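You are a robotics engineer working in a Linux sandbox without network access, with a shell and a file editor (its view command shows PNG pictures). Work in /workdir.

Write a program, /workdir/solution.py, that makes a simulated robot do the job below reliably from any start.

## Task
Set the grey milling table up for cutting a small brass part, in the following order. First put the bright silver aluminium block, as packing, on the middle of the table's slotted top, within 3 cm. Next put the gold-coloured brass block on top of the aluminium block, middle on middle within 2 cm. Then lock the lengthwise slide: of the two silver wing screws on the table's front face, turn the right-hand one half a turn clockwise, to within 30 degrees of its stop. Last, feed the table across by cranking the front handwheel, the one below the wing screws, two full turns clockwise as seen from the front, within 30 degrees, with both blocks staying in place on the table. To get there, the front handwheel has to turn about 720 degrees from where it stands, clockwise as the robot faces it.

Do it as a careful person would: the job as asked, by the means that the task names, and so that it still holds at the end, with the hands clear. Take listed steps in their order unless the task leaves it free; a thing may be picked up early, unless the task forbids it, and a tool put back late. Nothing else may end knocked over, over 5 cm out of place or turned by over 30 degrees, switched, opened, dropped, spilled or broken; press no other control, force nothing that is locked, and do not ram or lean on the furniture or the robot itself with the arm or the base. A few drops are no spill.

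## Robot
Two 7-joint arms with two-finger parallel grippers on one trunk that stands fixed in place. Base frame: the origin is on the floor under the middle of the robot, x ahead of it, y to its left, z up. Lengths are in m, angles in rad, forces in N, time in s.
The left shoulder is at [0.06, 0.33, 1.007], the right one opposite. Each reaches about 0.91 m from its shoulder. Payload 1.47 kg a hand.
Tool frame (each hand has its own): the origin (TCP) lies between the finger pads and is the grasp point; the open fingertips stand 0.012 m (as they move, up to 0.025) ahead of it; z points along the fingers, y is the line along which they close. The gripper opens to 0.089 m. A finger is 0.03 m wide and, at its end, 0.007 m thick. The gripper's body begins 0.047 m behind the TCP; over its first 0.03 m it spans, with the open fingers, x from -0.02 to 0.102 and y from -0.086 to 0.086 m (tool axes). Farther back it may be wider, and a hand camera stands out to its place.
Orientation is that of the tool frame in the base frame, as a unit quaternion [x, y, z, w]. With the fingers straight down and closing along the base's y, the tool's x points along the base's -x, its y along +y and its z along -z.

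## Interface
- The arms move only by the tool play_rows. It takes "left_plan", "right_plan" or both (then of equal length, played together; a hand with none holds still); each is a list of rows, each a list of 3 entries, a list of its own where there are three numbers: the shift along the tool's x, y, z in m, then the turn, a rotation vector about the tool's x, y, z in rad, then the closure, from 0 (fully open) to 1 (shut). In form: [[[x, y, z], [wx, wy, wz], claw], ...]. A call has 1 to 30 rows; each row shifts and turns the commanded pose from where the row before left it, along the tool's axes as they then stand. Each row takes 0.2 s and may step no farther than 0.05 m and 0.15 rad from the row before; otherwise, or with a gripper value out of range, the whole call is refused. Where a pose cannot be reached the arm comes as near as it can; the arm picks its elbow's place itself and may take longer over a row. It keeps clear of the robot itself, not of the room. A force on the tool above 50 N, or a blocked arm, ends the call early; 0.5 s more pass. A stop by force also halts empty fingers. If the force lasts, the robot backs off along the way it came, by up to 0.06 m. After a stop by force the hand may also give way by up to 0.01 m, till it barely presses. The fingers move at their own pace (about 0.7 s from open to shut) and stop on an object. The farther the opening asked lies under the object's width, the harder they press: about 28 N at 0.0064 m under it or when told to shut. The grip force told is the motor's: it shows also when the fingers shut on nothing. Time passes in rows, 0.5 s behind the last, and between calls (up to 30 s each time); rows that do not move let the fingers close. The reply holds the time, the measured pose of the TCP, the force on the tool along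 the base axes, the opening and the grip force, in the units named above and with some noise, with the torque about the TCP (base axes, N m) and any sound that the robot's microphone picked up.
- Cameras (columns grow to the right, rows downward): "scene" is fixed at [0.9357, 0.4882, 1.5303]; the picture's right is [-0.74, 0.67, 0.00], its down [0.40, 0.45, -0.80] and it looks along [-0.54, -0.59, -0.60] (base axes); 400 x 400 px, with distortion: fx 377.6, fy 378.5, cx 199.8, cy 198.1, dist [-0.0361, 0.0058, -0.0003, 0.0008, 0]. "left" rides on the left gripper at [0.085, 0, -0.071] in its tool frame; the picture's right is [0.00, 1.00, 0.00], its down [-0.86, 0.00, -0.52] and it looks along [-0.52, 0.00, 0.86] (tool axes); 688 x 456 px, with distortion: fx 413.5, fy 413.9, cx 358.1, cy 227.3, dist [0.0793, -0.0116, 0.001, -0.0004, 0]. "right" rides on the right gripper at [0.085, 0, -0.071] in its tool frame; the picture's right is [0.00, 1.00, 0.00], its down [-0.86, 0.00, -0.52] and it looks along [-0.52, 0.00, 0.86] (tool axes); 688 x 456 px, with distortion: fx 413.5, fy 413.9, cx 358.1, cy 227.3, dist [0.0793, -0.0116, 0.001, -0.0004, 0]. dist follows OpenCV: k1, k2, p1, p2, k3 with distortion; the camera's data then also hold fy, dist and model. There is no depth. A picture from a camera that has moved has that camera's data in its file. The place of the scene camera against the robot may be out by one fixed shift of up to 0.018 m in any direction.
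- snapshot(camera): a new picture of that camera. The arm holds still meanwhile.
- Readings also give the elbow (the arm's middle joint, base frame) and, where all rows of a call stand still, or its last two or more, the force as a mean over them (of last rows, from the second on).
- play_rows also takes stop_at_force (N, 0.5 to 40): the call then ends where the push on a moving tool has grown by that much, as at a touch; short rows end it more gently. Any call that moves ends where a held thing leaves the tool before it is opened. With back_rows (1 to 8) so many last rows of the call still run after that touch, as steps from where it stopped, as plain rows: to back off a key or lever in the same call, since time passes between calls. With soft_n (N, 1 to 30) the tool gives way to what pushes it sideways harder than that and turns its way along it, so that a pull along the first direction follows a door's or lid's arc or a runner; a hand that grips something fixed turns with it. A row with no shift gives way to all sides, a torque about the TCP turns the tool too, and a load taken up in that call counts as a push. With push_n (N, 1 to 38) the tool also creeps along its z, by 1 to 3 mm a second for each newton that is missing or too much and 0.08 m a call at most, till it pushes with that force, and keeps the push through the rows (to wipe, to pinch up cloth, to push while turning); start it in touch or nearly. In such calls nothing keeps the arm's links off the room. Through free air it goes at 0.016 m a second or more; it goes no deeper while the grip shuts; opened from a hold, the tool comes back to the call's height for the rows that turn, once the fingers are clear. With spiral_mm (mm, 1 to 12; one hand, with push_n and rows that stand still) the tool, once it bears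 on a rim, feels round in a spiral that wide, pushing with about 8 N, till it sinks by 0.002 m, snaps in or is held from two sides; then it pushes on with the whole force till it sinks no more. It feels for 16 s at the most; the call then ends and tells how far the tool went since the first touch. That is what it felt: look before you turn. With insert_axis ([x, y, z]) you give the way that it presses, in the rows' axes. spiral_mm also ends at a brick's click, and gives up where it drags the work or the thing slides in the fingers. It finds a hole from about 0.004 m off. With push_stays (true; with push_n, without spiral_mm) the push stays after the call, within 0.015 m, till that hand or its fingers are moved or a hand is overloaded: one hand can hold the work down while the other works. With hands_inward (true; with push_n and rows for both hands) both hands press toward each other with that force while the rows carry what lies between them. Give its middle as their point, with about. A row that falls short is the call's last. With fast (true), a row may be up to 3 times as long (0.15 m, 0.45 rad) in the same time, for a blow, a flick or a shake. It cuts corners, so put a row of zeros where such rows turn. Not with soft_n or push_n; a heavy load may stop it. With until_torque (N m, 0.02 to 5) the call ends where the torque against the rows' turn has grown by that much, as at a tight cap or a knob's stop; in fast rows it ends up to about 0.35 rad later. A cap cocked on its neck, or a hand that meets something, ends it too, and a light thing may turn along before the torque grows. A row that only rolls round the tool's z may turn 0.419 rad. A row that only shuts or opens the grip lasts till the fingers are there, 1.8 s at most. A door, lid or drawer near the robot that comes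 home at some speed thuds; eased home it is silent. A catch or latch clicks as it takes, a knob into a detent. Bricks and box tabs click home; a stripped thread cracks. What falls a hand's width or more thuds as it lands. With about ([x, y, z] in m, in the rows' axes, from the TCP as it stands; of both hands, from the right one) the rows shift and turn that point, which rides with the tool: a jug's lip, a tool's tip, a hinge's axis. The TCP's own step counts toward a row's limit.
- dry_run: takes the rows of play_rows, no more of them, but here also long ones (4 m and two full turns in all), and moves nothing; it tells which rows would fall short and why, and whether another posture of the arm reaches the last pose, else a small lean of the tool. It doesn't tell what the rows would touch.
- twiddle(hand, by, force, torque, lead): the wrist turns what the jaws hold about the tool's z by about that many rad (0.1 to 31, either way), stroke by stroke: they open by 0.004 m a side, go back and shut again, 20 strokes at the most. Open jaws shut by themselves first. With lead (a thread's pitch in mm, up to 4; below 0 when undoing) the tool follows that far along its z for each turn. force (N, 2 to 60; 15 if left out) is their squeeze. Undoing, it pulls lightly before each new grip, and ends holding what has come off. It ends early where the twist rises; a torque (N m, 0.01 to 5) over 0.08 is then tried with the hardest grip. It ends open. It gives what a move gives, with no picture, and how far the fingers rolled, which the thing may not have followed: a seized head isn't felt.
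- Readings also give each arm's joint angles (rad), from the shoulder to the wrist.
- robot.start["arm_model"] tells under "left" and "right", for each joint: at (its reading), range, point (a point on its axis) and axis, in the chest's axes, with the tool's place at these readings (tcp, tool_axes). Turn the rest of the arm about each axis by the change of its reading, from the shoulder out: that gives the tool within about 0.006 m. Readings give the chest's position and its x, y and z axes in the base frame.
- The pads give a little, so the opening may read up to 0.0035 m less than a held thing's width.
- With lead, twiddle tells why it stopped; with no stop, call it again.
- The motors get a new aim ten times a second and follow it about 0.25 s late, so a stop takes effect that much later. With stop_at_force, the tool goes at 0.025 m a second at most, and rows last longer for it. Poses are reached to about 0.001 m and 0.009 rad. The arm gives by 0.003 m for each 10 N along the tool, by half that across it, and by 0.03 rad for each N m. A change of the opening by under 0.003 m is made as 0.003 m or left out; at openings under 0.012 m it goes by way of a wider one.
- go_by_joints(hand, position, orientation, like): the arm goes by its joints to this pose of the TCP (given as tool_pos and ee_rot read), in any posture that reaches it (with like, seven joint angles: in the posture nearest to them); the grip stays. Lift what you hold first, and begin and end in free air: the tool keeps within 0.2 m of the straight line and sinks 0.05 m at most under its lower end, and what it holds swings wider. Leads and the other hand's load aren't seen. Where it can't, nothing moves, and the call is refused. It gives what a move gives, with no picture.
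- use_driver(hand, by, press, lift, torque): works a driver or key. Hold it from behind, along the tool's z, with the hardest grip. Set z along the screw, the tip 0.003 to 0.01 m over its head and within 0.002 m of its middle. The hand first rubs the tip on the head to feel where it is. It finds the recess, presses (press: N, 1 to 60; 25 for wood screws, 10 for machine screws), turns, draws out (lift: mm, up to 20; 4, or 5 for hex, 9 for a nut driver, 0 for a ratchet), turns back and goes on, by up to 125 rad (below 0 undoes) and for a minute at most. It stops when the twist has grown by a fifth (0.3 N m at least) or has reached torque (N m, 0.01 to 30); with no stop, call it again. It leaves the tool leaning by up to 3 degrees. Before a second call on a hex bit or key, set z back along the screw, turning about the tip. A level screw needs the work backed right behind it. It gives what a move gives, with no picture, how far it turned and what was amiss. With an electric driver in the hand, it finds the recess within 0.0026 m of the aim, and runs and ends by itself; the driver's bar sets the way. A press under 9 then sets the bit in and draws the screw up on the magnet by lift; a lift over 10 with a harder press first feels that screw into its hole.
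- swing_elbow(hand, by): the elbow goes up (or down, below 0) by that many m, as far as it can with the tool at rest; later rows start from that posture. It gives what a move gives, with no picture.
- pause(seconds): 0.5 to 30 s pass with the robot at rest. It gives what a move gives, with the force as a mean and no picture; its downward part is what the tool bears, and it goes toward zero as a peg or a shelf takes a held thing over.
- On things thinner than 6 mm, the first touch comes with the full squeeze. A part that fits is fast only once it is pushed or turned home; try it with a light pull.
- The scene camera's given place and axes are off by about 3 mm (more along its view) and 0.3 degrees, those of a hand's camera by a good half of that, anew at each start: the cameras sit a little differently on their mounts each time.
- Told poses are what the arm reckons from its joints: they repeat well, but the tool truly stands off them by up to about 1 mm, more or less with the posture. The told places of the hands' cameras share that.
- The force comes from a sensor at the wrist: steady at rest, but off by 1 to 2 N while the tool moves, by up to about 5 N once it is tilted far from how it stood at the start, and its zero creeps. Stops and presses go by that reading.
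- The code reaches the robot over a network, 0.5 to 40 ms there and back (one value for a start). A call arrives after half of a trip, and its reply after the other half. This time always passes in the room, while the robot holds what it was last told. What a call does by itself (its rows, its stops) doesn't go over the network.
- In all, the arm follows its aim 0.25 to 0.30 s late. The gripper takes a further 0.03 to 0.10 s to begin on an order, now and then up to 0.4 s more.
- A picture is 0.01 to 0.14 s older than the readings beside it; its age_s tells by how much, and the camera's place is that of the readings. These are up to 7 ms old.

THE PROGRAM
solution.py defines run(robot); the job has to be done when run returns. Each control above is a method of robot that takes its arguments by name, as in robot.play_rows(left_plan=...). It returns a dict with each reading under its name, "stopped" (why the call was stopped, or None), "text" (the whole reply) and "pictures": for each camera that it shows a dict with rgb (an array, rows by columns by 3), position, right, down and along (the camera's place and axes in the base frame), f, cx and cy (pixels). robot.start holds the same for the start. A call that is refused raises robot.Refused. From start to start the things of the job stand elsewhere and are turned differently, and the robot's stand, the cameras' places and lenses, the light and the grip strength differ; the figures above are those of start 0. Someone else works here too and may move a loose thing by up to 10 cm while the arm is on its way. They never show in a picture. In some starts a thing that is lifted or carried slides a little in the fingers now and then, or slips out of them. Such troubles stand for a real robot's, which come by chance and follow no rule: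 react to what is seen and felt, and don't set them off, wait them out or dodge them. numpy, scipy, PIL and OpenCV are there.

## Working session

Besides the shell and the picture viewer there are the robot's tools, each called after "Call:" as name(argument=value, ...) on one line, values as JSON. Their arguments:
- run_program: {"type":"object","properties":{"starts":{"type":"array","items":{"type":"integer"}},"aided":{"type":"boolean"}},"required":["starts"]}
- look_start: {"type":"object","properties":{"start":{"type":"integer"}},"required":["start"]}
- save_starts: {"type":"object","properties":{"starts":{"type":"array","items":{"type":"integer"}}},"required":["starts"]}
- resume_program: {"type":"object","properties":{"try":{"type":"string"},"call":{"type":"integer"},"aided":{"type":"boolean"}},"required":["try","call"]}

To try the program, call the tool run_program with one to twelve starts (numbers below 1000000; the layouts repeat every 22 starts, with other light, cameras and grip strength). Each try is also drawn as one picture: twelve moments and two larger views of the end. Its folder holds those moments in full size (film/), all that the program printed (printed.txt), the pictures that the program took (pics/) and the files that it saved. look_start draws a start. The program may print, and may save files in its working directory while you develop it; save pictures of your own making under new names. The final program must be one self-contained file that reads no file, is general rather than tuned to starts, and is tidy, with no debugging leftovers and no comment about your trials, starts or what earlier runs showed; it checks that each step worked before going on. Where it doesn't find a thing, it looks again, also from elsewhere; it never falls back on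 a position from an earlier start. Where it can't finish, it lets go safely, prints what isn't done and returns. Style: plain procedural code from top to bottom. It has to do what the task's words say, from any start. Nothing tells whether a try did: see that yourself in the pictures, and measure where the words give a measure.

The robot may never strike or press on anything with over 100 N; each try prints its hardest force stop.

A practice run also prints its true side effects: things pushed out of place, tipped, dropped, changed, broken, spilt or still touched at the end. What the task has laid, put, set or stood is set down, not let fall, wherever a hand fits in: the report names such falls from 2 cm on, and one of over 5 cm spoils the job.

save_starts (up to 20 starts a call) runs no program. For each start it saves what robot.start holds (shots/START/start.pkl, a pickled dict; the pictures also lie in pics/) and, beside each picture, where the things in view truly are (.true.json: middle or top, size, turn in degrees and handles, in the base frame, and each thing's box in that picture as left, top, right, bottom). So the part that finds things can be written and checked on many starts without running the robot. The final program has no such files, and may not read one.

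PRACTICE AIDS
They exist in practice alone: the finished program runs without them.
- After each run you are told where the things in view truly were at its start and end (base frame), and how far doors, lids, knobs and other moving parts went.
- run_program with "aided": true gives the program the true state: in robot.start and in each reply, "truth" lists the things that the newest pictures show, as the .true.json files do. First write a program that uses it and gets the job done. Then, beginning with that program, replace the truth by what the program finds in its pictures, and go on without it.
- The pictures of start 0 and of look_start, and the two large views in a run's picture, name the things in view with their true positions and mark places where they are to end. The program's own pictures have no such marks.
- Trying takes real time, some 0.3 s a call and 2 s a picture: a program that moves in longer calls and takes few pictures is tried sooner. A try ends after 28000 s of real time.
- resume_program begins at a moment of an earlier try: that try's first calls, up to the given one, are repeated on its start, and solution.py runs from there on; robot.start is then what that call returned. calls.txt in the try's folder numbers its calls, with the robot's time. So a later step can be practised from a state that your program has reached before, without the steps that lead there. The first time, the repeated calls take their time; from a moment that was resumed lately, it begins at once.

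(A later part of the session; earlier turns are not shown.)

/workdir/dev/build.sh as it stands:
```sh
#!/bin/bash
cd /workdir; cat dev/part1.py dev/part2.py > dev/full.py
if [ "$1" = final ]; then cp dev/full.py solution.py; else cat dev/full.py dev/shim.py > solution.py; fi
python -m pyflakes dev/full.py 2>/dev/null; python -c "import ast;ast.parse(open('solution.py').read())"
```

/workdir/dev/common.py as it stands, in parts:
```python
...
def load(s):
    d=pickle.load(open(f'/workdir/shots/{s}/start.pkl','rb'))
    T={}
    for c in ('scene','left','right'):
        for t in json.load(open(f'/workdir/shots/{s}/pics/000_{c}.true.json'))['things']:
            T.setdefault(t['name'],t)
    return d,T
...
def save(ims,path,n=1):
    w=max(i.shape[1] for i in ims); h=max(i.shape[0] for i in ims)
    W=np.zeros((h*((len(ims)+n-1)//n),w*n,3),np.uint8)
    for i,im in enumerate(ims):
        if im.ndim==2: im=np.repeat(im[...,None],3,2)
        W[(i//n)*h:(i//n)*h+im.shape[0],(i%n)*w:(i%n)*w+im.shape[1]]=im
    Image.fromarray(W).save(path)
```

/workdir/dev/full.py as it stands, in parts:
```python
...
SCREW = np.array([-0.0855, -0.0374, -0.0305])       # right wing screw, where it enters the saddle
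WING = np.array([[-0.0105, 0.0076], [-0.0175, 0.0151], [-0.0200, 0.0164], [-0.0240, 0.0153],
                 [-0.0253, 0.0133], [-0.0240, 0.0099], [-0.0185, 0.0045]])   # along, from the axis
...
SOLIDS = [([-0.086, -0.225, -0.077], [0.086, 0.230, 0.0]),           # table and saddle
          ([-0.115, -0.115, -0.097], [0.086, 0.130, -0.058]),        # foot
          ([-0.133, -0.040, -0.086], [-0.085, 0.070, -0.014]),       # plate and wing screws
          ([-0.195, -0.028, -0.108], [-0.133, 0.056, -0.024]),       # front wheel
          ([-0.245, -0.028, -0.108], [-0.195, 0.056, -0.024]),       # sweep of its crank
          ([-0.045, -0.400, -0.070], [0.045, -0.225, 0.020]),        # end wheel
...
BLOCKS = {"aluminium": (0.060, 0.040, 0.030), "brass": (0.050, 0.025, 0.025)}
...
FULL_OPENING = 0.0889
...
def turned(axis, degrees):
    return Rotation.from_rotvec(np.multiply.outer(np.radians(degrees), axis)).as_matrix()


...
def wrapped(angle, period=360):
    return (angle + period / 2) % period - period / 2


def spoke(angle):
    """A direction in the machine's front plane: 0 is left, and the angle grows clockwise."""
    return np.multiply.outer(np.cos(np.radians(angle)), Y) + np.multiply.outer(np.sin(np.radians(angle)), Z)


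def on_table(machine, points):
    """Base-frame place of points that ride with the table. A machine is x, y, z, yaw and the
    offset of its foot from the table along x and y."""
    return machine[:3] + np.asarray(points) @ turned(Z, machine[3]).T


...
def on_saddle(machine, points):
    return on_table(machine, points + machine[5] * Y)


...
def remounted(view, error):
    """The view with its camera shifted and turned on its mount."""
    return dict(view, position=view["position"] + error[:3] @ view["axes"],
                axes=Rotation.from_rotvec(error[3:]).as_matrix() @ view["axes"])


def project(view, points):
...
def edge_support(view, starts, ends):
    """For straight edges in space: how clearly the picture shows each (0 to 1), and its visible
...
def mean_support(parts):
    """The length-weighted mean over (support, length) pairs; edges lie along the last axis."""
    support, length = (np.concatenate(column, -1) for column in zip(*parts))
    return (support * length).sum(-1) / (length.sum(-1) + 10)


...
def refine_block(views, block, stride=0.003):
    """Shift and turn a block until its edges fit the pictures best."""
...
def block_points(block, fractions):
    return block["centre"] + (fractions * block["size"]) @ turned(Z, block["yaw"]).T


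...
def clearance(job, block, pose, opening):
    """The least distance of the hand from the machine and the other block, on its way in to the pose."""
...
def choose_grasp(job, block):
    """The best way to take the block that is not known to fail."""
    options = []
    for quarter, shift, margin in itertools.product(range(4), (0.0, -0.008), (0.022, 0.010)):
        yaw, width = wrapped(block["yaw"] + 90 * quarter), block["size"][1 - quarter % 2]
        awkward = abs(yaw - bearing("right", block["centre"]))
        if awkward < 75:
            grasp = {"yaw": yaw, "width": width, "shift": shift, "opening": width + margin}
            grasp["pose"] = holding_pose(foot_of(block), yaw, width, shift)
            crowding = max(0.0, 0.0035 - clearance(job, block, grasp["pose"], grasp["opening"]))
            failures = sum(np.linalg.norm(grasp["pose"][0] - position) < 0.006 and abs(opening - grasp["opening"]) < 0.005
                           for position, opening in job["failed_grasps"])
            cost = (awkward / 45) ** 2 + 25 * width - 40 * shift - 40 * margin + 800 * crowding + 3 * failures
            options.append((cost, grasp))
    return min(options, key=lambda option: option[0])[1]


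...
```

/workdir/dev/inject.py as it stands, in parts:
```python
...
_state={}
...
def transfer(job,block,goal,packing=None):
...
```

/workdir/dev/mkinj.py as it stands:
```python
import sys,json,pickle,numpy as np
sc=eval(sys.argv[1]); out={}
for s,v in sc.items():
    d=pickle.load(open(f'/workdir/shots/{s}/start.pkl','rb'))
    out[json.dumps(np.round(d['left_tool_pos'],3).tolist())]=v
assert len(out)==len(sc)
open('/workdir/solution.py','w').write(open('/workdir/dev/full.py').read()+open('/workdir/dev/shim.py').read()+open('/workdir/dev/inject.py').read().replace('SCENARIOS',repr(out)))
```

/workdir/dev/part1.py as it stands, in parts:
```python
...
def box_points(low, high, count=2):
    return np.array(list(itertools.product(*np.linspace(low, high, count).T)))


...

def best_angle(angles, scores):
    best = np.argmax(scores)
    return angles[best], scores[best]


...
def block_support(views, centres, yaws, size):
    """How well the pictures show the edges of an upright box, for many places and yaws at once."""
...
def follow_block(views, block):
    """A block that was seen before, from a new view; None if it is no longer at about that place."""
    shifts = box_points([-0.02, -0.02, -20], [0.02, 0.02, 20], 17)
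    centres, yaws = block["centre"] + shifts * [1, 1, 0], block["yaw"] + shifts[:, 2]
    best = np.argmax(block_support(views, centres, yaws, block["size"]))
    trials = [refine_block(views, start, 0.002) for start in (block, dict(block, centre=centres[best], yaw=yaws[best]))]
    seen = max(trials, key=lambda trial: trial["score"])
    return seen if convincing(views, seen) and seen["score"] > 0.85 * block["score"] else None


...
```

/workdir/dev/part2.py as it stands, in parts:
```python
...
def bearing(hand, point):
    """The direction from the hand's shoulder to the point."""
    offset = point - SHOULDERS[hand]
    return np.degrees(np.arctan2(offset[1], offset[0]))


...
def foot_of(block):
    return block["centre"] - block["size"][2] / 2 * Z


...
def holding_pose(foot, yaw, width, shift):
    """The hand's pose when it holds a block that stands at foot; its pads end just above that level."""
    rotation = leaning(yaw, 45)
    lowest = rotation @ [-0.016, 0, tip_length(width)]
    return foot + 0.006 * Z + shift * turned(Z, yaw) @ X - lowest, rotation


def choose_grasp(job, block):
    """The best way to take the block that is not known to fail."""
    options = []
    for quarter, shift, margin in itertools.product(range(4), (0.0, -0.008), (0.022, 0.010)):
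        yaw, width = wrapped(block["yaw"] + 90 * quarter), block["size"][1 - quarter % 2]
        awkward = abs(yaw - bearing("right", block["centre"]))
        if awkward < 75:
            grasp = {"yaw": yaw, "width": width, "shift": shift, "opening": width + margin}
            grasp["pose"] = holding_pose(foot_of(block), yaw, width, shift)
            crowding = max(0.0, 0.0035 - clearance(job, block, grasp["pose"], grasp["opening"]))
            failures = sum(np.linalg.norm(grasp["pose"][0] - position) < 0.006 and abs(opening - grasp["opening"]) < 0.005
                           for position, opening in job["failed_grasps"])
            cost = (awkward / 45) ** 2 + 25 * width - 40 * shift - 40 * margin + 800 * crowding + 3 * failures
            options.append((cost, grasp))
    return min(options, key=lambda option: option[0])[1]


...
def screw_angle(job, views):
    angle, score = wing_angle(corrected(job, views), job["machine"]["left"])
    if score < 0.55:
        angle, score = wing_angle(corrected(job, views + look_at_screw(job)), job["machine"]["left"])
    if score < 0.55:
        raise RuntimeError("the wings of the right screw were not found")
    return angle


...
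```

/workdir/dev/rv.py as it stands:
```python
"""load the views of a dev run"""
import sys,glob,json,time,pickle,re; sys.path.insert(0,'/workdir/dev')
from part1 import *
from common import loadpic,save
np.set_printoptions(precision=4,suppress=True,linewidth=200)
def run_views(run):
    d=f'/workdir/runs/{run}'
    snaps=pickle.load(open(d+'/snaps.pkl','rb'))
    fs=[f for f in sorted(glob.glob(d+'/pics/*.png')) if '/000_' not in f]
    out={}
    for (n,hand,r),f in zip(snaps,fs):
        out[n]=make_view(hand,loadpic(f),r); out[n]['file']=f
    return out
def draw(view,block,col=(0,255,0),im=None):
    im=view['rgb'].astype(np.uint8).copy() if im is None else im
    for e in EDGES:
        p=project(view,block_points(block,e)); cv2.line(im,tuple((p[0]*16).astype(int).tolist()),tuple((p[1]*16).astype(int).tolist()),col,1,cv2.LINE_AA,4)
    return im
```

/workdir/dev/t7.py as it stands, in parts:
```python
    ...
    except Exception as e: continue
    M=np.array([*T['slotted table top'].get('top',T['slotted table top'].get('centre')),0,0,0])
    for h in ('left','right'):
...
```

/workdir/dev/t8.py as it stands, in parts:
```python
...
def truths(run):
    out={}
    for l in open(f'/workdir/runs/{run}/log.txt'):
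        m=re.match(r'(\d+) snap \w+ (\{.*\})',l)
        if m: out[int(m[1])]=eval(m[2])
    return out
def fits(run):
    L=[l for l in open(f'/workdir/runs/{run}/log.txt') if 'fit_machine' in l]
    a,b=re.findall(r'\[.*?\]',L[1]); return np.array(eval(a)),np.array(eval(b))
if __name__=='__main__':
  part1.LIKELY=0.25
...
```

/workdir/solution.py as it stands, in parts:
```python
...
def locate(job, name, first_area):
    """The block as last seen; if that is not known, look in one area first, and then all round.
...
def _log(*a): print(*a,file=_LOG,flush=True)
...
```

```bash
cd /workdir/dev && cat > t14.py <<'E'
from t8 import *
def wing_scores(views,machine,angles):
    parts=[]
    for view, half_turn in itertools.product(views, (0, 180)):
        outline = on_saddle(machine, SCREW + WING[:, :1] * X + WING[:, 1:] * spoke(angles + half_turn)[:, None])
        trials = [edge_support(view, *(ends + shift * spoke(angles + 90)[:, None] for ends in (outline[:, :-1], outline[:, 1:]))) for shift in (-0.001, 0.001)]
        parts.append((np.maximum(trials[0][0], trials[1][0]), trials[0][1]))
    return mean_support(parts)
def wing_sets(run):
    V=run_views(run); last=[]; out=[]
    for l in open(f'/workdir/runs/{run}/log.txt'):
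        m=re.match(r'(\d+) snap left',l)
        if m: last.append(int(m[1]))
        if 'fit_machine' in l: a,b=re.findall(r'\[.*?\]',l); M,e=np.array(eval(a)),np.array(eval(b))
        if 'wing_angle' in l: out.append(([remounted(V[k],e) for k in last[-(2 if out else 3):]],M))
    return out
if __name__=='__main__':
  for run in sys.argv[1:]:
    o=run
    for vs,M in wing_sets(run):
        ang=np.arange(0,180,1.5); s=wing_scores(vs,M,ang); a0=ang[s.argmax()]
        ang=a0+np.arange(-15,15.1,1.5); best=(0,)
        for d in itertools.product((-.001,0,.001),*[np.arange(-.002,.0021,.001)]*2):
            M2=M.copy(); M2[:3]+=d; s2=wing_scores(vs,M2,ang)
            if s2.max()>best[0]: best=(s2.max(),ang[s2.argmax()],d)
        o+=f' | {a0:.0f} {s.max():.2f} -> {best[1]:.0f} {best[0]:.2f} {np.round(np.array(best[2])*1e3).astype(int).tolist()}'
    print(o,np.round(M[:3]*1e3,1),round(M[5]*1e3,1),flush=True)
E
python t14.py 020_start200 020_start202 020_start204 020_start205 020_start206 020_start209 020_start210
python - <<'E'
import sys; sys.path.insert(0,'/workdir/dev')
from t14 import *
ims=[]
for run in ('020_start204','020_start206'):
    vs,M=wing_sets(run)[0]
    for v in vs:
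        im=cv2.resize(v['rgb'].astype(np.uint8),None,fx=4,fy=4,interpolation=cv2.INTER_CUBIC)
        for a,col in ((170,(0,255,0)),(177,(255,0,0))):
            for h in (0,180):
                P=on_saddle(M,SCREW+WING[:,:1]*X+WING[:,1:]*spoke(a+h)); cv2.polylines(im,[((project(v,P)+0.375)*4).round().astype(np.int32)],False,col,1)
        c=(project(v,on_saddle(M,SCREW-0.017*X))*4).astype(int); ims.append(im[c[1]-150:c[1]+150,c[0]-200:c[0]+200])
save(ims,'/workdir/view/m1.png',3)
E
```

```text
020_start200 | 170 0.85 -> 171 0.86 [-1, 0, 0] | 42 0.83 -> 42 0.83 [0, 0, 0] | 156 0.79 -> 156 0.81 [0, 0, -1] [ 713.9   97.5 1013.4] -0.3
020_start202 | 171 0.83 -> 168 0.86 [-1, 0, 1] | 44 0.82 -> 44 0.85 [-1, 0, 0] | 156 0.81 -> 154 0.83 [-1, 0, 1] [ 716.    -5.1 1009.7] 1.7
020_start204 | 177 0.85 -> 177 0.85 [-1, 0, 1] | 30 0.78 -> 39 0.82 [0, 0, -1] | 156 0.79 -> 158 0.80 [-1, 0, 0] [ 713.7   -1.6 1011.5] -1.2
020_start205 | 172 0.84 -> 177 0.85 [-1, 0, 1] | 44 0.81 -> 45 0.82 [1, 1, -2] | 158 0.79 -> 158 0.80 [-1, 0, 0] [ 715.    95.8 1012.2] 0.3
020_start206 | 171 0.84 -> 172 0.85 [-1, 0, 0] | 45 0.80 -> 44 0.81 [-1, 0, 0] | 156 0.80 -> 158 0.81 [-1, 0, 0] [ 713.2   -2.9 1013.4] 0.8
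020_start209 | 170 0.85 -> 172 0.86 [-1, 0, 0] | 44 0.80 -> 39 0.82 [0, 1, -1] | 156 0.78 -> 158 0.80 [-1, 0, 0] [ 714.8   98.4 1011.6] 0.2
020_start210 | 172 0.85 -> 172 0.85 [-1, 0, 0] | 44 0.80 -> 42 0.82 [-1, 0, 0] | 156 0.79 -> 158 0.80 [-1, 0, 0] [ 763.7   46.3 1011.4] -0.5
```

View /workdir/view/m1.png

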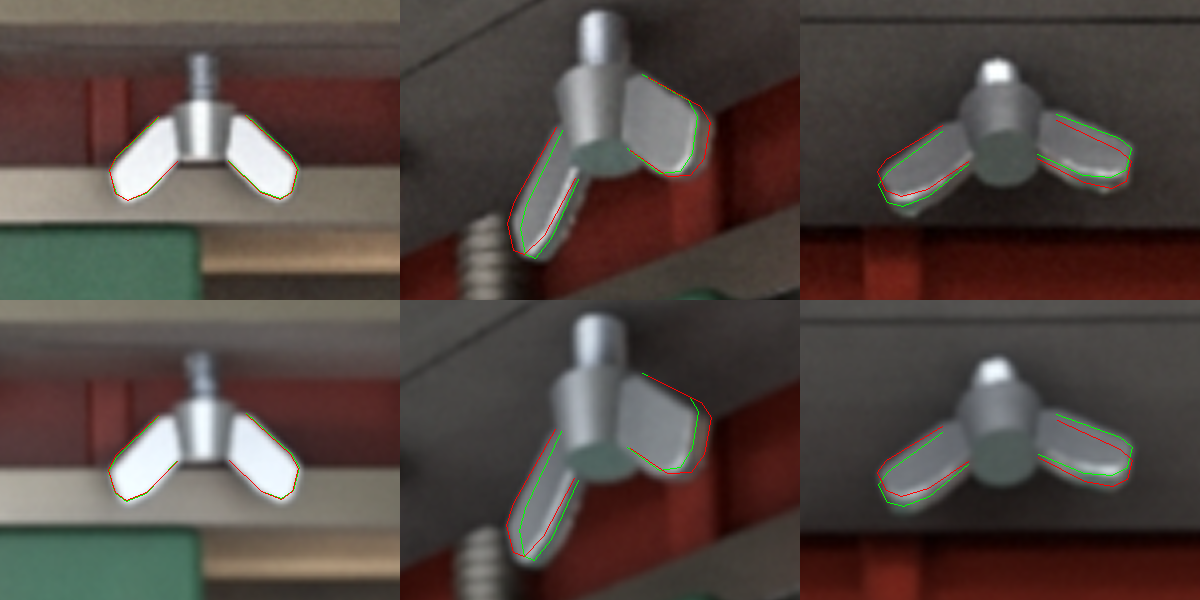

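```bash
cd /workdir/dev && cat > t15.py <<'E'
from t14 import *
true=dict(zip(range(200,212),[164,164,163.2,164.2,164.1,165.2,164.1,164.4,164,164.3,164.8,165.4]))
ang=np.arange(0,180,1.5); R={}
for s,t in true.items():
    S=[wing_scores(vs,M,ang) for vs,M in wing_sets(f'020_start{s}')]
    for sg in (0.01,2,3,4,6):
        a=[ang[gaussian_filter1d(x,sg,mode='wrap').argmax()] for x in S]
        R.setdefault(sg,[]).append(a+[a[-1]+180-a[0]-t]+[gaussian_filter1d(x,sg,mode='wrap').max() for x in S[::2]])
for sg,v in R.items():
    v=np.array(v); print(sg,'mean',v.mean(0).round(2),'sd',v.std(0).round(2),'err',v[:,3].round(0))
E
python t15.py
```

```text
0.01 mean [171.12  42.25 156.25   0.82   0.85   0.79] sd [2.07 3.82 0.56 2.11 0.01 0.01] err [ 2.  1.  2.  2. -5. -0.  1.  2.  1.  2. -1.  3.]
2 mean [171.88  41.75 156.5    0.32   0.84   0.78] sd [0.96 2.8  0.94 1.1  0.01 0.01] err [ 1.  1.  2.  2. -1. -0. -1. -1. -0.  1. -1.  1.]
3 mean [172.25  41.   157.     0.44   0.84   0.77] sd [0.83 2.24 0.94 0.76 0.01 0.01] err [ 1. -0.  2.  1.  1. -0.  1. -1.  1.  1.  0. -0.]
4 mean [172.25  40.62 156.75   0.19   0.83   0.76] sd [0.83 2.07 0.97 0.93 0.01 0.01] err [ 1. -0.  2. -1.  1. -0.  1. -1.  1.  1. -1. -0.]
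6 mean [171.88  41.   155.75  -0.43   0.81   0.74] sd [0.96 2.24 1.2  0.88 0.01 0.01] err [-0. -0.  0.  1. -1. -0. -1. -2. -0. -1. -1.  1.]
```

```bash
cd /workdir/dev && python - <<'E'
p=open('part1.py').read()
p=p.replace('''def best_angle(angles, scores):
    best''','''def best_angle(angles, scores):
    """The middle of the highest peak of scores that go all the way round, and its height."""
    scores = gaussian_filter1d(scores, 3, mode="wrap")
    best''')
open('part1.py','w').write(p)
E
./build.sh; cat > t16.py <<'E'
import glob,re,sys,numpy as np
from common import load
for d in sorted(sum((glob.glob(f'/workdir/runs/{r}_*') for r in sys.argv[1:]),[])):
    s=int(d.split('start')[1]); _,T=load(s%22); o=d.split('/')[-1]
    L=open(d+'/log.txt').read()
    for n in ('aluminium','brass'):
        t=np.array(T[n+' block']['centre'])
        P=[np.array(eval(m[1])) for m in re.finditer(r'(?:find_block|follow_block).*?'+n+r' (\[[^\]]*\])',L)]
        o+=f' | {n[:2]} '+' '.join(f'{np.linalg.norm((p-t)[:2])*1e3:.0f}' for p in P if p[2]<0.95)
    print(o)
E
python t16.py 015 016 017 018 020
```

```text
015_start10 | al 1 | br 1
015_start11 | al 1 | br 1
015_start12 | al 2 | br 2
015_start17 | al 2 | br 3
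015_start3 | al 1 | br 1
015_start5 | al 1 | br 1
015_start6 | al 1 | br 1
015_start8 | al 2 | br 1
016_start12 | al 2 1 | br 1 1 1
016_start17 | al 2 2 | br 3 3 3
017_start101 | al 0 1 | br 1 1 0
017_start103 | al 1 1 | br 0 1 1
017_start105 | al 2 3 | br 2 3 3 3
017_start107 | al 1 1 | br 0 1 1
017_start109 | al 5 4 4 203 197 | br 3 4 5
017_start113 | al 0 0 | br 1 1 2
017_start118 | al 3 2 | br 4 3 2
017_start120 | al 2 1 | br 2 2 1
018_start101 | al 0 1 | br 1 1 0
018_start109 | al 1 1 | br 1 2 2
020_start200 | al 1 1 | br 1 1 0
020_start201 | al 0 1 | br 1 0 1
020_start202 | al 1 1 | br 2 2 1
020_start203 | al 1 0 | br 0 0 0
020_start204 | al 0 0 | br 0 0 0
020_start205 | al 1 1 | br 1 2 1
020_start206 | al 1 1 | br 1 1 1
020_start207 | al 1 1 | br 1 1 1
020_start208 | al 2 1 | br 2 2 2
020_start209 | al 2 1 | br 1 1 1
020_start210 | al 1 4 | br 0 1 1
020_start211 | al 1 1 | br 1 1 1
```

```bash
cd /workdir/dev && grep -E 'follow_block|find_block|choose_grasp' ../runs/020_start210/log.txt | head -5 | cut -c1-160; sed -n 22,34p ../runs/020_start210/log.txt | cut -c1-170; python - <<'E'
import sys; sys.path.insert(0,'/workdir/dev')
from t8 import *
run='020_start210'; V=run_views(run); M,e=fits(run)
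L=open(f'/workdir/runs/{run}/log.txt').read()
ks=list(V); print(ks[:8])
m=re.search(r'follow_block +aluminium (\[.*?\]) yaw (\S+)',L)
b={'name':'aluminium','centre':np.array(eval(m[1])),'yaw':float(m[2]),'size':np.array(BLOCKS['aluminium'])}
v=remounted(V[ks[5]],e)
save([v['rgb'].astype(np.uint8),draw(v,b)],'/workdir/view/m1.png',2)
for dz in (-.002,0,.002,.004):
    r=refine_block([v],dict(b,centre=b['centre']+dz*Z)); print(dz,r['centre'],r['yaw'],r['score'])
E
```

```text
  > find_block ['brass'] brass [0.5793, -0.0461, 0.8904] yaw 0 h 0.025 sc 0.73 (0.8s)
  > find_block ['aluminium'] aluminium [0.5931, -0.1692, 0.8929] yaw 156 h 0.03 sc 0.77 (0.7s)
  > choose_grasp  {'yaw': '-23.668', 'width': '0.04', 'shift': '0.0', 'opening': '0.062'} (0.0s)
  > follow_block  aluminium [0.5954, -0.1712, 0.8929] yaw 156 h 0.03 sc 0.69 (0.2s)
  > choose_grasp  {'yaw': '-23.956', 'width': '0.04', 'shift': '0.0', 'opening': '0.062'} (0.0s)
21 t39.1 r 1 p [0.5391, -0.1457, 0.965] F [0.3, 0.9, 0.8] Tx -0.05 w 0.0621 0.0 q [-1.2, 0.3, 1.8, 2.3, -1.3, 0.9, 1.9]  
23 snap right  settled [0.0, 0.3, 0.0, 2.8] age 0.025
  > follow_block  aluminium [0.5954, -0.1712, 0.8929] yaw 156 h 0.03 sc 0.69 (0.2s)
  > choose_grasp  {'yaw': '-23.956', 'width': '0.04', 'shift': '0.0', 'opening': '0.062'} (0.0s)
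24 t44.2 r 16 p [0.59, -0.1681, 0.9126] F [0.4, 0.9, 0.8] Tx -0.06 w 0.0621 0.0 q [-0.7, 0.4, 1.3, 2.2, -1.5, 0.9, 1.9]  
25 t45.6 r 2 p [0.5899, -0.1683, 0.9126] F [0.3, 1.2, 0.8] Tx -0.07 w 0.04 24.7 q [-0.7, 0.4, 1.3, 2.2, -1.5, 0.9, 1.9]  
  > pick_up  {'yaw': '-23.956', 'width': '0.04', 'shift': '0.0', 'opening': '0.062', 'origin': '[0.5954, -0.1712, 0.8779]'} (0.3s)
26 t49.9 r 19 p [0.7602, 0.0442, 1.075] F [0.8, 0.5, -0.7] Tx -0.12 w 0.04 24.3 q [-0.1, 1.0, 1.2, 1.1, -1.2, 0.8, 0.5]  
27 t51.7 r 6 p [0.7607, 0.0434, 1.0518] F [0.8, 0.3, -0.9] Tx -0.08 w 0.04 25.2 q [-0.2, 1.0, 1.2, 1.2, -1.3, 0.8, 0.6]  
28 t53.6 r 10 p [0.7599, 0.0441, 1.0475] F [0.8, 0.3, 1.4] Tx -0.07 w 0.04 25.0 q [-0.2, 1.0, 1.2, 1.2, -1.3, 0.8, 0.6] stopped in row 7 (right hand): the force on the to
29 t54.8 r 2 p [0.7599, 0.0441, 1.0475] F [0.7, 0.2, 1.1] Tx -0.07 w 0.0616 0.1 q [-0.2, 1.0, 1.2, 1.2, -1.3, 0.8, 0.6]  
30 t55.8 r 2 p [0.7408, 0.0341, 1.0985] F [0.7, 0.5, 1.1] Tx -0.11 w 0.0616 0.0 q [-0.2, 0.9, 1.2, 1.2, -1.2, 0.8, 0.5]  
31 t58.1 r 5 p [0.6363, 0.039, 1.1701] F [0.7, 0.7, 1.3] Tx -0.07 w 0.0883 0.1 q [-0.2, 0.5, 1.2, 1.4, -1.2, 1.1, 1.2]  
[5, 8, 11, 14, 17, 23, 33, 36]
-0.002 [ 0.5958 -0.1712  0.8909] 156.0 0.6946349217248718
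0 [ 0.5954 -0.1712  0.8929] 156.0 0.688752371022475
0.002 [ 0.595  -0.1712  0.8949] 156.0 0.6752099682050549
0.004 [ 0.595  -0.1712  0.8969] 156.432 0.6271299331957811
```

View /workdir/view/m1.png

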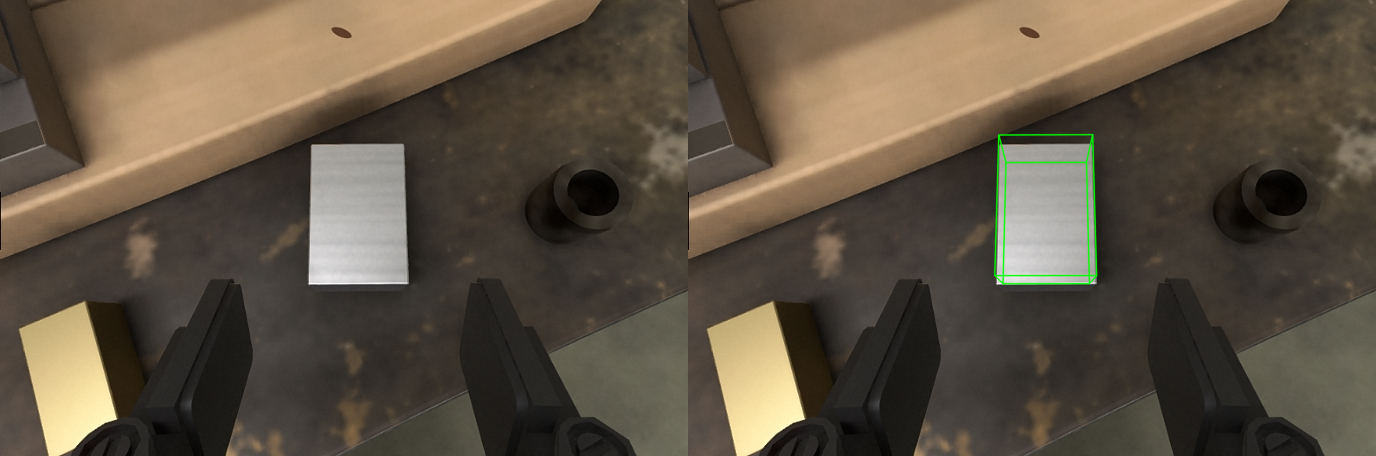

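```bash
cd /workdir/dev && python - <<'E'
p=open('part1.py').read()
old=p[p.index("    shifts = box_points([-0.02, -0.02, -20]"):p.index('    seen = max(trials, key=lambda trial: trial["score"])')]
new='''    trials = []
    for reach in (0.005, 0.02):
        shifts = reach * box_points([-1] * 3, [1] * 3, 17)
        centres, yaws = block["centre"] + shifts * [1, 1, 0], block["yaw"] + 1000 * shifts[:, 2]
        best = np.argmax(block_support(views, centres, yaws, block["size"]))
        trials.append(refine_block(views, dict(block, centre=centres[best], yaw=yaws[best]), reach / 10))
'''
p=p.replace(old,new)
open('part1.py','w').write(p)
E
./build.sh; cat > t17.py <<'E'
from t8 import *
for d in sorted(glob.glob('/workdir/runs/020_*')):
    run=d.split('/')[-1]; V=run_views(run); M,e=fits(run); B={}; o=run
    for l in open(d+'/log.txt'):
        m=re.match(r'(\d+) snap right',l)
        if m: k=int(m[1])
        m=re.search(r'> (find_block|follow_block).*?(brass|aluminium) (\[[^\]]*\]) yaw (\S+) h (\S+) sc (\S+)',l)
        if m:
            b={'name':m[2],'centre':np.array(eval(m[3])),'yaw':float(m[4]),'size':np.array(BLOCKS[m[2]]),'score':float(m[6])}
            if m[1]=='follow_block':
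                t=time.time(); r=follow_block([remounted(V[k],e)],B[m[2]])
                o+=f" | {m[2][:2]} {b['score']:.2f}->{r['score']:.2f} d{np.linalg.norm(r['centre']-b['centre'])*1e3:.1f} {time.time()-t:.1f}s"
            B[m[2]]=b
    print(o)
E
python t17.py
```

```text
020_start200 | al 0.80->0.80 d0.1 0.5s | br 0.78->0.78 d0.1 0.4s
020_start201 | al 0.83->0.83 d0.1 0.3s | br 0.75->0.75 d0.1 0.3s
020_start202 | al 0.82->0.82 d0.1 0.3s | br 0.79->0.79 d0.1 0.3s
020_start203 | al 0.82->0.82 d0.1 0.4s | br 0.79->0.79 d0.1 0.3s
020_start204 | al 0.81->0.81 d0.1 0.3s | br 0.79->0.79 d0.1 0.3s
020_start205 | al 0.83->0.83 d0.1 0.4s | br 0.79->0.79 d0.1 0.3s
020_start206 | al 0.76->0.77 d0.1 0.3s | br 0.79->0.79 d0.1 0.3s
020_start207 | al 0.79->0.79 d0.1 0.3s | br 0.80->0.80 d0.1 0.4s
020_start208 | al 0.84->0.84 d0.2 0.3s | br 0.77->0.78 d0.1 0.3s
020_start209 | al 0.85->0.85 d0.1 0.4s | br 0.79->0.79 d0.1 0.4s
020_start210 | al 0.69->0.83 d3.6 0.4s | br 0.77->0.77 d0.2 0.3s
020_start211 | al 0.79->0.79 d0.1 0.3s | br 0.78->0.78 d0.1 0.3s
```

```bash
cd /workdir/dev && python - <<'E'
from common import load
_,T=load(3); print(T['steel bush'])
E
cat > t18.py <<'E'
from full import *
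import full
from common import load
rng=np.random.default_rng(0); res=[]
def gap(P,c,yaw,size): return np.max(np.abs((P-c)@turned(Z,yaw))-np.array(size)/2,1).min()
LAY=[load(s)[1] for s in range(22)]
while len(res)<300:
    T=LAY[rng.integers(22)]; M=np.array([*T['slotted table top'].get('top',T['slotted table top'].get('centre')),0,0,0.])
    B={n:{'name':n,'centre':np.array(T[n+' block']['centre']),'yaw':rng.uniform(0,180) if n=='aluminium' else 0.,'size':np.array(BLOCKS[n])} for n in BLOCKS}
    n=rng.choice(list(B)); a=rng.uniform(0,7); B[n]['centre']=B[n]['centre']+rng.uniform(.03,.1)*np.array([np.cos(a),np.sin(a),0]); B[n]['yaw']+=rng.uniform(-30,30)
    P=block_points(B[n],box_points([-.5]*3,[.5]*3,5)); bush=M[:3]+[-.205,-.307,-.117]
    if (P[:,0]-M[0]).min()<-0.255: continue
    sol=[(on_table(M,np.add(l,h)/2),0,np.subtract(h,l)) for l,h in SOLIDS]+[(b['centre'],b['yaw'],b['size']) for b in B.values() if b is not B[n]]+[(bush,0,[.03]*3)]
    if min(gap(P,*s) for s in sol)<0.003: continue
    job={'machine':{'right':M},'blocks':B,'failed_grasps':[]}
    if n=='brass' and rng.random()<.5: del B['aluminium']
    g=choose_grasp(job,B[n]); c=clearance(job,B[n],g['pose'],g['opening'])
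    job['blocks']['bush']={'name':'bush','centre':bush,'yaw':0,'size':np.array([.026,.026,.03])}
    c2=clearance(job,B[n],g['pose'],g['opening']); res.append((n=='brass',c,c2,*(B[n]['centre']-M[:3])[:2],B[n]['yaw']))
R=np.array(res); np.set_printoptions(precision=3,suppress=True)
print('crowded',(R[:,1]<0).mean(),'bush',((R[:,2]<0)&(R[:,1]>=0)).mean()); print(R[R[:,2]<0][:30])
E
python t18.py
```

```text
crowded 0.16333333333333333 bush 0.04666666666666667
[[  0.      0.033  -0.003  -0.183  -0.26   12.932]
 [  1.     -0.004  -0.004  -0.16   -0.089  -4.486]
 [  1.     -0.012  -0.012  -0.15   -0.082   4.463]
 [  1.     -0.01   -0.01   -0.159  -0.077   1.19 ]
 [  1.     -0.01   -0.01   -0.171  -0.067  -5.163]
 [  0.      0.039  -0.004  -0.211  -0.249  79.072]
 [  0.      0.043  -0.     -0.219  -0.239 113.008]
 [  1.     -0.012  -0.012  -0.167  -0.064  -2.789]
 [  1.     -0.01   -0.01   -0.171  -0.065  -6.299]
 [  1.     -0.001  -0.001  -0.162  -0.09  -10.389]
 [  1.     -0.001  -0.001  -0.156  -0.078  25.297]
 [  1.     -0.009  -0.009  -0.191  -0.065  10.834]
 [  1.     -0.006  -0.006  -0.154  -0.079 -16.49 ]
 [  1.     -0.002  -0.002  -0.182  -0.052 -19.719]
 [  1.     -0.007  -0.007  -0.17   -0.068  -7.802]
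 [  1.     -0.003  -0.003  -0.21   -0.054  24.367]
 [  1.     -0.006  -0.006  -0.162  -0.089   2.757]
 [  1.     -0.011  -0.011  -0.166  -0.07   -2.293]
 [  1.     -0.003  -0.003  -0.157  -0.068 -26.821]
 [  1.     -0.01   -0.01   -0.153  -0.088  -4.316]
 [  1.     -0.011  -0.011  -0.164  -0.066  -5.628]
 [  1.     -0.001  -0.001  -0.175  -0.084  18.97 ]
 [  1.     -0.001  -0.001  -0.173  -0.087  -0.475]
 [  1.     -0.004  -0.004  -0.182  -0.081  -2.348]
 [  1.     -0.004  -0.004  -0.187  -0.058  -2.008]
 [  1.     -0.02   -0.02   -0.162  -0.068   9.822]
 [  1.     -0.005  -0.005  -0.172  -0.085  10.243]
 [  1.     -0.007  -0.007  -0.166  -0.08   -0.385]
 [  1.     -0.006  -0.006  -0.154  -0.064 -26.067]
 [  0.      0.036  -0.004  -0.182  -0.261   7.778]]Traceback (most recent call last):
  File "<stdin>", line 2, in <module>
KeyError: 'steel bush'
```

```bash
cd /workdir/dev && python - <<'E'
p=open('part2.py').read()
old=p[p.index('    """The best way to take the block that is not known to fail."""'):p.index('            grasp["pose"] = holding_pose(foot_of(block), yaw, width, shift)')]
new='''    """The best way to take the block that is not known to fail. In a tight spot the hand may come
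    askew, as the fingers straighten the block when they shut."""
    options = []
    for quarter, skew, shift, margin in itertools.product(range(4), (0, 14, -14, 28, -28), (0.0, -0.008), (0.022, 0.010)):
        yaw = wrapped(block["yaw"] + 90 * quarter + skew)
        length, width = np.roll(block["size"][:2], quarter)
        opening = width * np.cos(np.radians(skew)) + length * np.sin(np.radians(abs(skew))) + margin
        awkward = abs(yaw - bearing("right", block["centre"]))
        if awkward < 75 and opening < FULL_OPENING:
            grasp = {"yaw": yaw, "width": width, "shift": shift, "opening": opening}
'''
p=p.replace(old,new)
p=p.replace('''abs(opening - grasp["opening"]) < 0.005
                           for position, opening in job["failed_grasps"])
            cost = (awkward / 45) ** 2 + 25 * width - 40 * shift - 40 * margin + 800 * crowding + 3 * failures
''','''abs(failed - opening) < 0.005
                           for position, failed in job["failed_grasps"])
            cost = ((awkward / 45) ** 2 + abs(skew) / 8 + 25 * width - 40 * shift - 40 * margin
                    + 800 * crowding + 3 * failures)
''')
open('part2.py','w').write(p)
E
./build.sh; time python t18.py
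```

```text
crowded 0.043333333333333335 bush 0.04666666666666667
[[  0.      0.033  -0.003  -0.183  -0.26   12.932]
 [  1.     -0.     -0.     -0.15   -0.082   4.463]
 [  1.     -0.004  -0.004  -0.159  -0.077   1.19 ]
 [  0.      0.039  -0.004  -0.211  -0.249  79.072]
 [  0.      0.043  -0.     -0.219  -0.239 113.008]
 [  1.     -0.003  -0.003  -0.154  -0.079 -16.49 ]
 [  1.     -0.002  -0.002  -0.182  -0.052 -19.719]
 [  1.     -0.003  -0.003  -0.157  -0.068 -26.821]
 [  1.     -0.004  -0.004  -0.162  -0.068   9.822]
 [  1.     -0.006  -0.006  -0.154  -0.064 -26.067]
 [  0.      0.036  -0.004  -0.182  -0.261   7.778]
 [  0.      0.054  -0.006  -0.201  -0.248  85.667]
 [  1.     -0.006  -0.006  -0.179  -0.051  17.037]
 [  0.      0.042  -0.002  -0.203  -0.245 120.462]
 [  1.     -0.002  -0.002  -0.164  -0.057   2.849]
 [  1.     -0.005  -0.005  -0.156  -0.062   4.218]
 [  0.      0.021  -0.007  -0.178  -0.265 150.7  ]
 [  0.      0.032  -0.004  -0.182  -0.257 167.302]
 [  0.      0.069  -0.007  -0.213  -0.253  95.746]
 [  0.      0.051  -0.009  -0.191  -0.256  89.816]
 [  0.      0.052  -0.008  -0.196  -0.258 176.282]
 [  1.     -0.006  -0.006  -0.168  -0.055  20.069]
 [  1.     -0.001  -0.001  -0.196  -0.057  29.354]
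 [  0.      0.043  -0.003  -0.207  -0.248 124.292]
 [  0.      0.041  -0.002  -0.204  -0.243 109.041]
 [  0.      0.06   -0.009  -0.214  -0.26   21.15 ]
 [  1.     -0.004  -0.004  -0.171  -0.056 -22.356]]
real	0m26.556s
user	0m26.685s
sys	0m0.056s
```

```bash
cd /workdir/dev && cat >> inject.py <<'E'
_stack=stack_blocks
def stack_blocks(job,first_area):
    for s in list(_state['todo']):
        if s[1]=='pre':
            _state['todo'].remove(s); _log('  ** PRE',s); n={'a':'aluminium','b':'brass'}[s[0]]
            transfer(job,locate(job,n,'bench'),job['machine']['right'][:3]+np.array(s[2])); first_area='table'
        if s[1]=='skew': _state['todo'].remove(s); SKEWS[:]=s[2]
    return _stack(job,first_area)
SKEWS=[0,14,-14,28,-28]
E
python mkinj.py "{25:[('b','skew',[28])],26:[('b','pre',[0.0,0.01,0])],27:[('a','pre',[-0.03,-0.08,0]),('b','pre',[-0.03,-0.08,0.03])],28:[('b','pre',[-0.17,-0.075,-0.132]),('b','skew',[-14,14])]}"; sed -i 's/range(4), (0, 14, -14, 28, -28),/range(4), SKEWS,/' ../solution.py; grep -c "range(4), SKEWS" ../solution.py
```

```text
1
```

Call:
run_program(starts=[25,26,27,28], aided=true)

```text
start 25: the program ran to its end; ended at 123 s after 73 calls; force stops 0; side effects: none; picture: runs/021_start25/film.png
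truly, at the start (base frame, m): aluminium block middle [0.51, -0.15, 0.895], turned -90.0 degrees; slotted table top top [0.715, 0.047, 1.012], turned -90.0 degrees; brass block middle [0.504, -0.046, 0.892], turned -90.0 degrees; right wing screw middle [0.614, 0.009, 0.981], turned to 0.0 degrees (shut 0.0, open 180.0); front handwheel middle [0.547, 0.061, 0.946], turned to -0.1 degrees (shut 0.0, open 360.0); front handwheel grip middle [0.504, 0.092, 0.934], turned to 0.0 degrees (shut 0.0, open 360.0); steel bush middle [0.51, -0.26, 0.895], turned -90.0 degrees; left wing screw middle [0.614, 0.1, 0.981], turned to 0.0 degrees (shut 0.0, open 180.0); end handwheel middle [0.714, -0.228, 0.989], turned to 0.0 degrees (shut 0.0, open 360.0); long board middle [0.638, 0.004, 0.897], turned -90.0 degrees; nylon offcut middle [0.531, 0.392, 0.881], turned -65.0 degrees
truly, at the end (base frame, m): aluminium block middle [0.714, 0.046, 1.027], turned -60.0 degrees; slotted table top top [0.715, 0.047, 1.012], turned -90.0 degrees; brass block middle [0.714, 0.049, 1.055], turned -35.0 degrees; right wing screw middle [0.614, 0.009, 0.981], turned to 0.0 degrees (shut 0.0, open 180.0); front handwheel middle [0.547, 0.061, 0.946], turned to -0.1 degrees (shut 0.0, open 360.0); small engine muffler middle [0.515, -0.482, 0.903], turned -118.0 degrees; flange nut middle [0.539, 0.45, 0.89], turned 77.0 degrees; short clamp bolt middle [0.543, 0.466, 0.891], turned 77.0 degrees; nylon offcut middle [0.531, 0.392, 0.881], turned -65.0 degrees; short bolt's clamp plate middle [0.56, 0.481, 0.892], slid to 0.011 (shut 0.0, open 0.066); digital caliper middle [0.561, 0.403, 0.884], turned -156.0 degrees; steel bush middle [0.51, -0.26, 0.895], turned -90.0 degrees; flange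 nut middle [0.62, 0.348, 0.895], turned -70.0 degrees; long bolt's clamp plate middle [0.63, 0.351, 0.898], slid to 0.0316 (shut 0.0, open 0.076); long clamp bolt middle [0.627, 0.35, 0.896], turned -70.0 degrees; caliper slider middle [0.636, 0.425, 0.889], slid to 0.0 (shut 0.0, open 0.15)
truly, parts that move: right wing screw turns from 0 (shut) to 180 (open) degrees: 0 at the start, 0 to 0 on the way, 0 at the end; front handwheel turns from 0 (shut) to 360 (open) degrees: -0.1 at the start, -0.1 to -0.1 on the way, -0.1 at the end; front handwheel grip turns from 0 (shut) to 360 (open) degrees: 0 at the start, 0 to 0 on the way, 0 at the end; left wing screw turns from 0 (shut) to 180 (open) degrees: 0 at the start, 0 to 0 on the way, 0 at the end; end handwheel turns from 0 (shut) to 360 (open) degrees: 0 at the start, 0 to 0 on the way, 0 at the end; short bolt's clamp plate slides from 0 (shut) to 66 (open) mm: 11 at the start, 11 to 11 on the way, 11 at the end; long bolt's clamp plate slides from 0 (shut) to 76 (open) mm: 31.5 at the start, 31.5 to 31.6 on the way, 31.6 at the end; caliper slider slides from 0 (shut) to 150 (open) mm: 0 at the start, 0 to 0 on the way, 0 at the end
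Blocks stacked: aluminium 0 mm off the table's middle, brass 2 mm off the aluminium's.
Blocks stacked: aluminium 0 mm off the table's middle, brass 2 mm off the aluminium's.

start 26: the program ran to its end; ended at 202 s after 117 calls; force stops 0; side effects: none; picture: runs/021_start26/film.png
truly, at the start (base frame, m): aluminium block middle [0.51, -0.2, 0.895], turned -90.0 degrees; slotted table top top [0.715, -0.003, 1.012], turned -90.0 degrees; brass block middle [0.493, -0.115, 0.892], turned -90.0 degrees; right wing screw middle [0.613, -0.041, 0.981], turned to 0.0 degrees (shut 0.0, open 180.0); front handwheel middle [0.547, 0.011, 0.946], turned to -0.1 degrees (shut 0.0, open 360.0); front handwheel grip middle [0.504, 0.042, 0.934], turned to 0.0 degrees (shut 0.0, open 360.0); steel bush middle [0.51, -0.31, 0.895], turned -90.0 degrees; left wing screw middle [0.614, 0.05, 0.981], turned to 0.0 degrees (shut 0.0, open 180.0)
truly, at the end (base frame, m): aluminium block middle [0.717, -0.004, 1.027], turned -64.0 degrees; slotted table top top [0.715, -0.003, 1.012], turned -90.0 degrees; brass block middle [0.717, -0.003, 1.055], turned -39.0 degrees; right wing screw middle [0.613, -0.041, 0.981], turned to 0.0 degrees (shut 0.0, open 180.0); front handwheel middle [0.547, 0.011, 0.946], turned to -0.1 degrees (shut 0.0, open 360.0); small engine muffler middle [0.515, -0.532, 0.903], turned -118.0 degrees; flange nut middle [0.539, 0.4, 0.89], turned 77.0 degrees; short clamp bolt middle [0.543, 0.416, 0.891], turned 77.0 degrees; short bolt's clamp plate middle [0.56, 0.431, 0.892], slid to 0.011 (shut 0.0, open 0.066); steel bush middle [0.51, -0.31, 0.895], turned -90.0 degrees; nylon offcut middle [0.531, 0.342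, 0.881], turned -65.0 degrees; digital caliper middle [0.561, 0.353, 0.884], turned -156.0 degrees; small plastic bag middle [0.606, 0.541, 0.883]; caliper slider middle [0.636, 0.375, 0.889], slid to 0.0 (shut 0.0, open 0.15); small brass washer middle [0.622, 0.493, 0.883], turned -90.0 degrees; large brass washer middle [0.621, 0.494, 0.881], turned -90.0 degrees
truly, parts that move: right wing screw turns from 0 (shut) to 180 (open) degrees: 0 at the start, 0 to 0 on the way, 0 at the end; front handwheel turns from 0 (shut) to 360 (open) degrees: -0.1 at the start, -0.1 to -0.1 on the way, -0.1 at the end; front handwheel grip turns from 0 (shut) to 360 (open) degrees: 0 at the start, 0 to 0 on the way, 0 at the end; left wing screw turns from 0 (shut) to 180 (open) degrees: 0 at the start, 0 to 0 on the way, 0 at the end; short bolt's clamp plate slides from 0 (shut) to 66 (open) mm: 11 at the start, 11 to 11 on the way, 11 at the end; caliper slider slides from 0 (shut) to 150 (open) mm: 0 at the start, 0 to 0 on the way, 0 at the end; slotted table slides from -95 (shut) to 115 (open) mm: -0 at the start, -0 to -0 on the way, -0 at the end; saddle slides from -25 (shut) to 75 (open) mm: -0 at the start, -0 to -0 on the way, -0 at the end
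Blocks stacked: aluminium 2 mm off the table's middle, brass 1 mm off the aluminium's.
Blocks stacked: aluminium 2 mm off the table's middle, brass 1 mm off the aluminium's.

start 27: the program ran to its end; ended at 220 s after 130 calls; force stops 0; side effects: none; picture: runs/021_start27/film.png
truly, at the start (base frame, m): aluminium block middle [0.56, -0.15, 0.895], turned -90.0 degrees; slotted table top top [0.765, 0.047, 1.012], turned -90.0 degrees; brass block middle [0.577, -0.04, 0.892], turned -90.0 degrees; right wing screw middle [0.664, 0.009, 0.981], turned to 0.0 degrees (shut 0.0, open 180.0); front handwheel middle [0.597, 0.061, 0.946], turned to -0.1 degrees (shut 0.0, open 360.0); front handwheel grip middle [0.554, 0.092, 0.934], turned to 0.0 degrees (shut 0.0, open 360.0); left wing screw middle [0.664, 0.1, 0.981], turned to 0.0 degrees (shut 0.0, open 180.0); steel bush middle [0.56, -0.26, 0.895], turned -90.0 degrees
truly, at the end (base frame, m): aluminium block middle [0.765, 0.047, 1.027], turned -61.0 degrees; slotted table top top [0.765, 0.047, 1.012], turned -90.0 degrees; brass block middle [0.767, 0.054, 1.055], turned -36.0 degrees; right wing screw middle [0.664, 0.009, 0.981], turned to 0.0 degrees (shut 0.0, open 180.0); front handwheel middle [0.597, 0.061, 0.946], turned to -0.1 degrees (shut 0.0, open 360.0); small engine muffler middle [0.565, -0.482, 0.903], turned -118.0 degrees; flange nut middle [0.589, 0.45, 0.89], turned 77.0 degrees; nylon offcut middle [0.581, 0.392, 0.881], turned -65.0 degrees; short clamp bolt middle [0.593, 0.466, 0.891], turned 77.0 degrees; short bolt's clamp plate middle [0.61, 0.481, 0.892], slid to 0.011 (shut 0.0, open 0.066); digital caliper middle [0.611, 0.403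, 0.884], turned -156.0 degrees; steel bush middle [0.56, -0.26, 0.895], turned -90.0 degrees; flange nut middle [0.67, 0.348, 0.895], turned -70.0 degrees
truly, parts that move: right wing screw turns from 0 (shut) to 180 (open) degrees: 0 at the start, 0 to 0 on the way, 0 at the end; front handwheel turns from 0 (shut) to 360 (open) degrees: -0.1 at the start, -0.1 to -0.1 on the way, -0.1 at the end; front handwheel grip turns from 0 (shut) to 360 (open) degrees: 0 at the start, 0 to 0 on the way, 0 at the end; left wing screw turns from 0 (shut) to 180 (open) degrees: 0 at the start, 0 to 0 on the way, 0 at the end; short bolt's clamp plate slides from 0 (shut) to 66 (open) mm: 11 at the start, 11 to 11 on the way, 11 at the end; end handwheel turns from 0 (shut) to 360 (open) degrees: 0 at the start, 0 to 0 on the way, 0 at the end; slotted table slides from -95 (shut) to 115 (open) mm: -0 at the start, -0 to -0 on the way, -0 at the end; saddle slides from -25 (shut) to 75 (open) mm: -0 at the start, -0 to -0 on the way, -0 at the end
Blocks stacked: aluminium 1 mm off the table's middle, brass 7 mm off the aluminium's.
Blocks stacked: aluminium 1 mm off the table's middle, brass 7 mm off the aluminium's.

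start 28: the program ran to its end; ended at 338 s after 192 calls; force stops 0; side effects: none; picture: runs/021_start28/film.png
truly, at the start (base frame, m): aluminium block middle [0.529, -0.206, 0.895], turned -162.0 degrees; slotted table top top [0.715, -0.003, 1.012], turned -90.0 degrees; brass block middle [0.51, -0.11, 0.892], turned -90.0 degrees; right wing screw middle [0.613, -0.041, 0.981], turned to 0.0 degrees (shut 0.0, open 180.0); front handwheel middle [0.547, 0.011, 0.946], turned to -0.1 degrees (shut 0.0, open 360.0); front handwheel grip middle [0.504, 0.042, 0.934], turned to 0.0 degrees (shut 0.0, open 360.0); left wing screw middle [0.614, 0.05, 0.981], turned to 0.0 degrees (shut 0.0, open 180.0); steel bush middle [0.51, -0.31, 0.895], turned -90.0 degrees; end handwheel middle [0.714, -0.278, 0.989], turned to 0.0 degrees (shut 0.0, open 360.0); nylon offcut middle [0.531, 0.342, 0.881], turned -65.0 degrees; slotted table middle [0.715, -0.011, 0.995], slid to -0.0 (shut -0.095, open 0.115)
truly, at the end (base frame, m): aluminium block middle [0.718, -0.003, 1.027], turned -64.0 degrees; slotted table top top [0.715, -0.003, 1.012], turned -90.0 degrees; brass block middle [0.723, 0.001, 1.055], turned -38.0 degrees; right wing screw middle [0.613, -0.041, 0.981], turned to 0.0 degrees (shut 0.0, open 180.0); front handwheel middle [0.547, 0.011, 0.946], turned to -0.1 degrees (shut 0.0, open 360.0); small engine muffler middle [0.515, -0.532, 0.903], turned -118.0 degrees; flange nut middle [0.539, 0.4, 0.89], turned 77.0 degrees; short clamp bolt middle [0.543, 0.416, 0.891], turned 77.0 degrees; short bolt's clamp plate middle [0.56, 0.431, 0.892], slid to 0.011 (shut 0.0, open 0.066); steel bush middle [0.51, -0.31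, 0.895], turned -90.0 degrees; nylon offcut middle [0.531, 0.342, 0.881], turned -65.0 degrees; digital caliper middle [0.561, 0.353, 0.884], turned -156.0 degrees; small plastic bag middle [0.606, 0.541, 0.883]; caliper slider middle [0.636, 0.375, 0.889], slid to 0.0 (shut 0.0, open 0.15); small brass washer middle [0.622, 0.493, 0.883], turned -90.0 degrees; flange nut middle [0.62, 0.298, 0.895], turned -70.0 degrees
truly, parts that move: right wing screw turns from 0 (shut) to 180 (open) degrees: 0 at the start, 0 to 0 on the way, 0 at the end; front handwheel turns from 0 (shut) to 360 (open) degrees: -0.1 at the start, -0.1 to -0.1 on the way, -0.1 at the end; front handwheel grip turns from 0 (shut) to 360 (open) degrees: 0 at the start, 0 to 0 on the way, 0 at the end; left wing screw turns from 0 (shut) to 180 (open) degrees: 0 at the start, 0 to 0 on the way, 0 at the end; end handwheel turns from 0 (shut) to 360 (open) degrees: 0 at the start, 0 to 0 on the way, 0 at the end; slotted table slides from -95 (shut) to 115 (open) mm: -0 at the start, -0 to -0 on the way, -0 at the end; short bolt's clamp plate slides from 0 (shut) to 66 (open) mm: 11 at the start, 11 to 11 on the way, 11 at the end; caliper slider slides from 0 (shut) to 150 (open) mm: 0 at the start, 0 to 0 on the way, 0 at the end
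Blocks stacked: aluminium 4 mm off the table's middle, brass 6 mm off the aluminium's.
Blocks stacked: aluminium 4 mm off the table's middle, brass 6 mm off the aluminium's.
```

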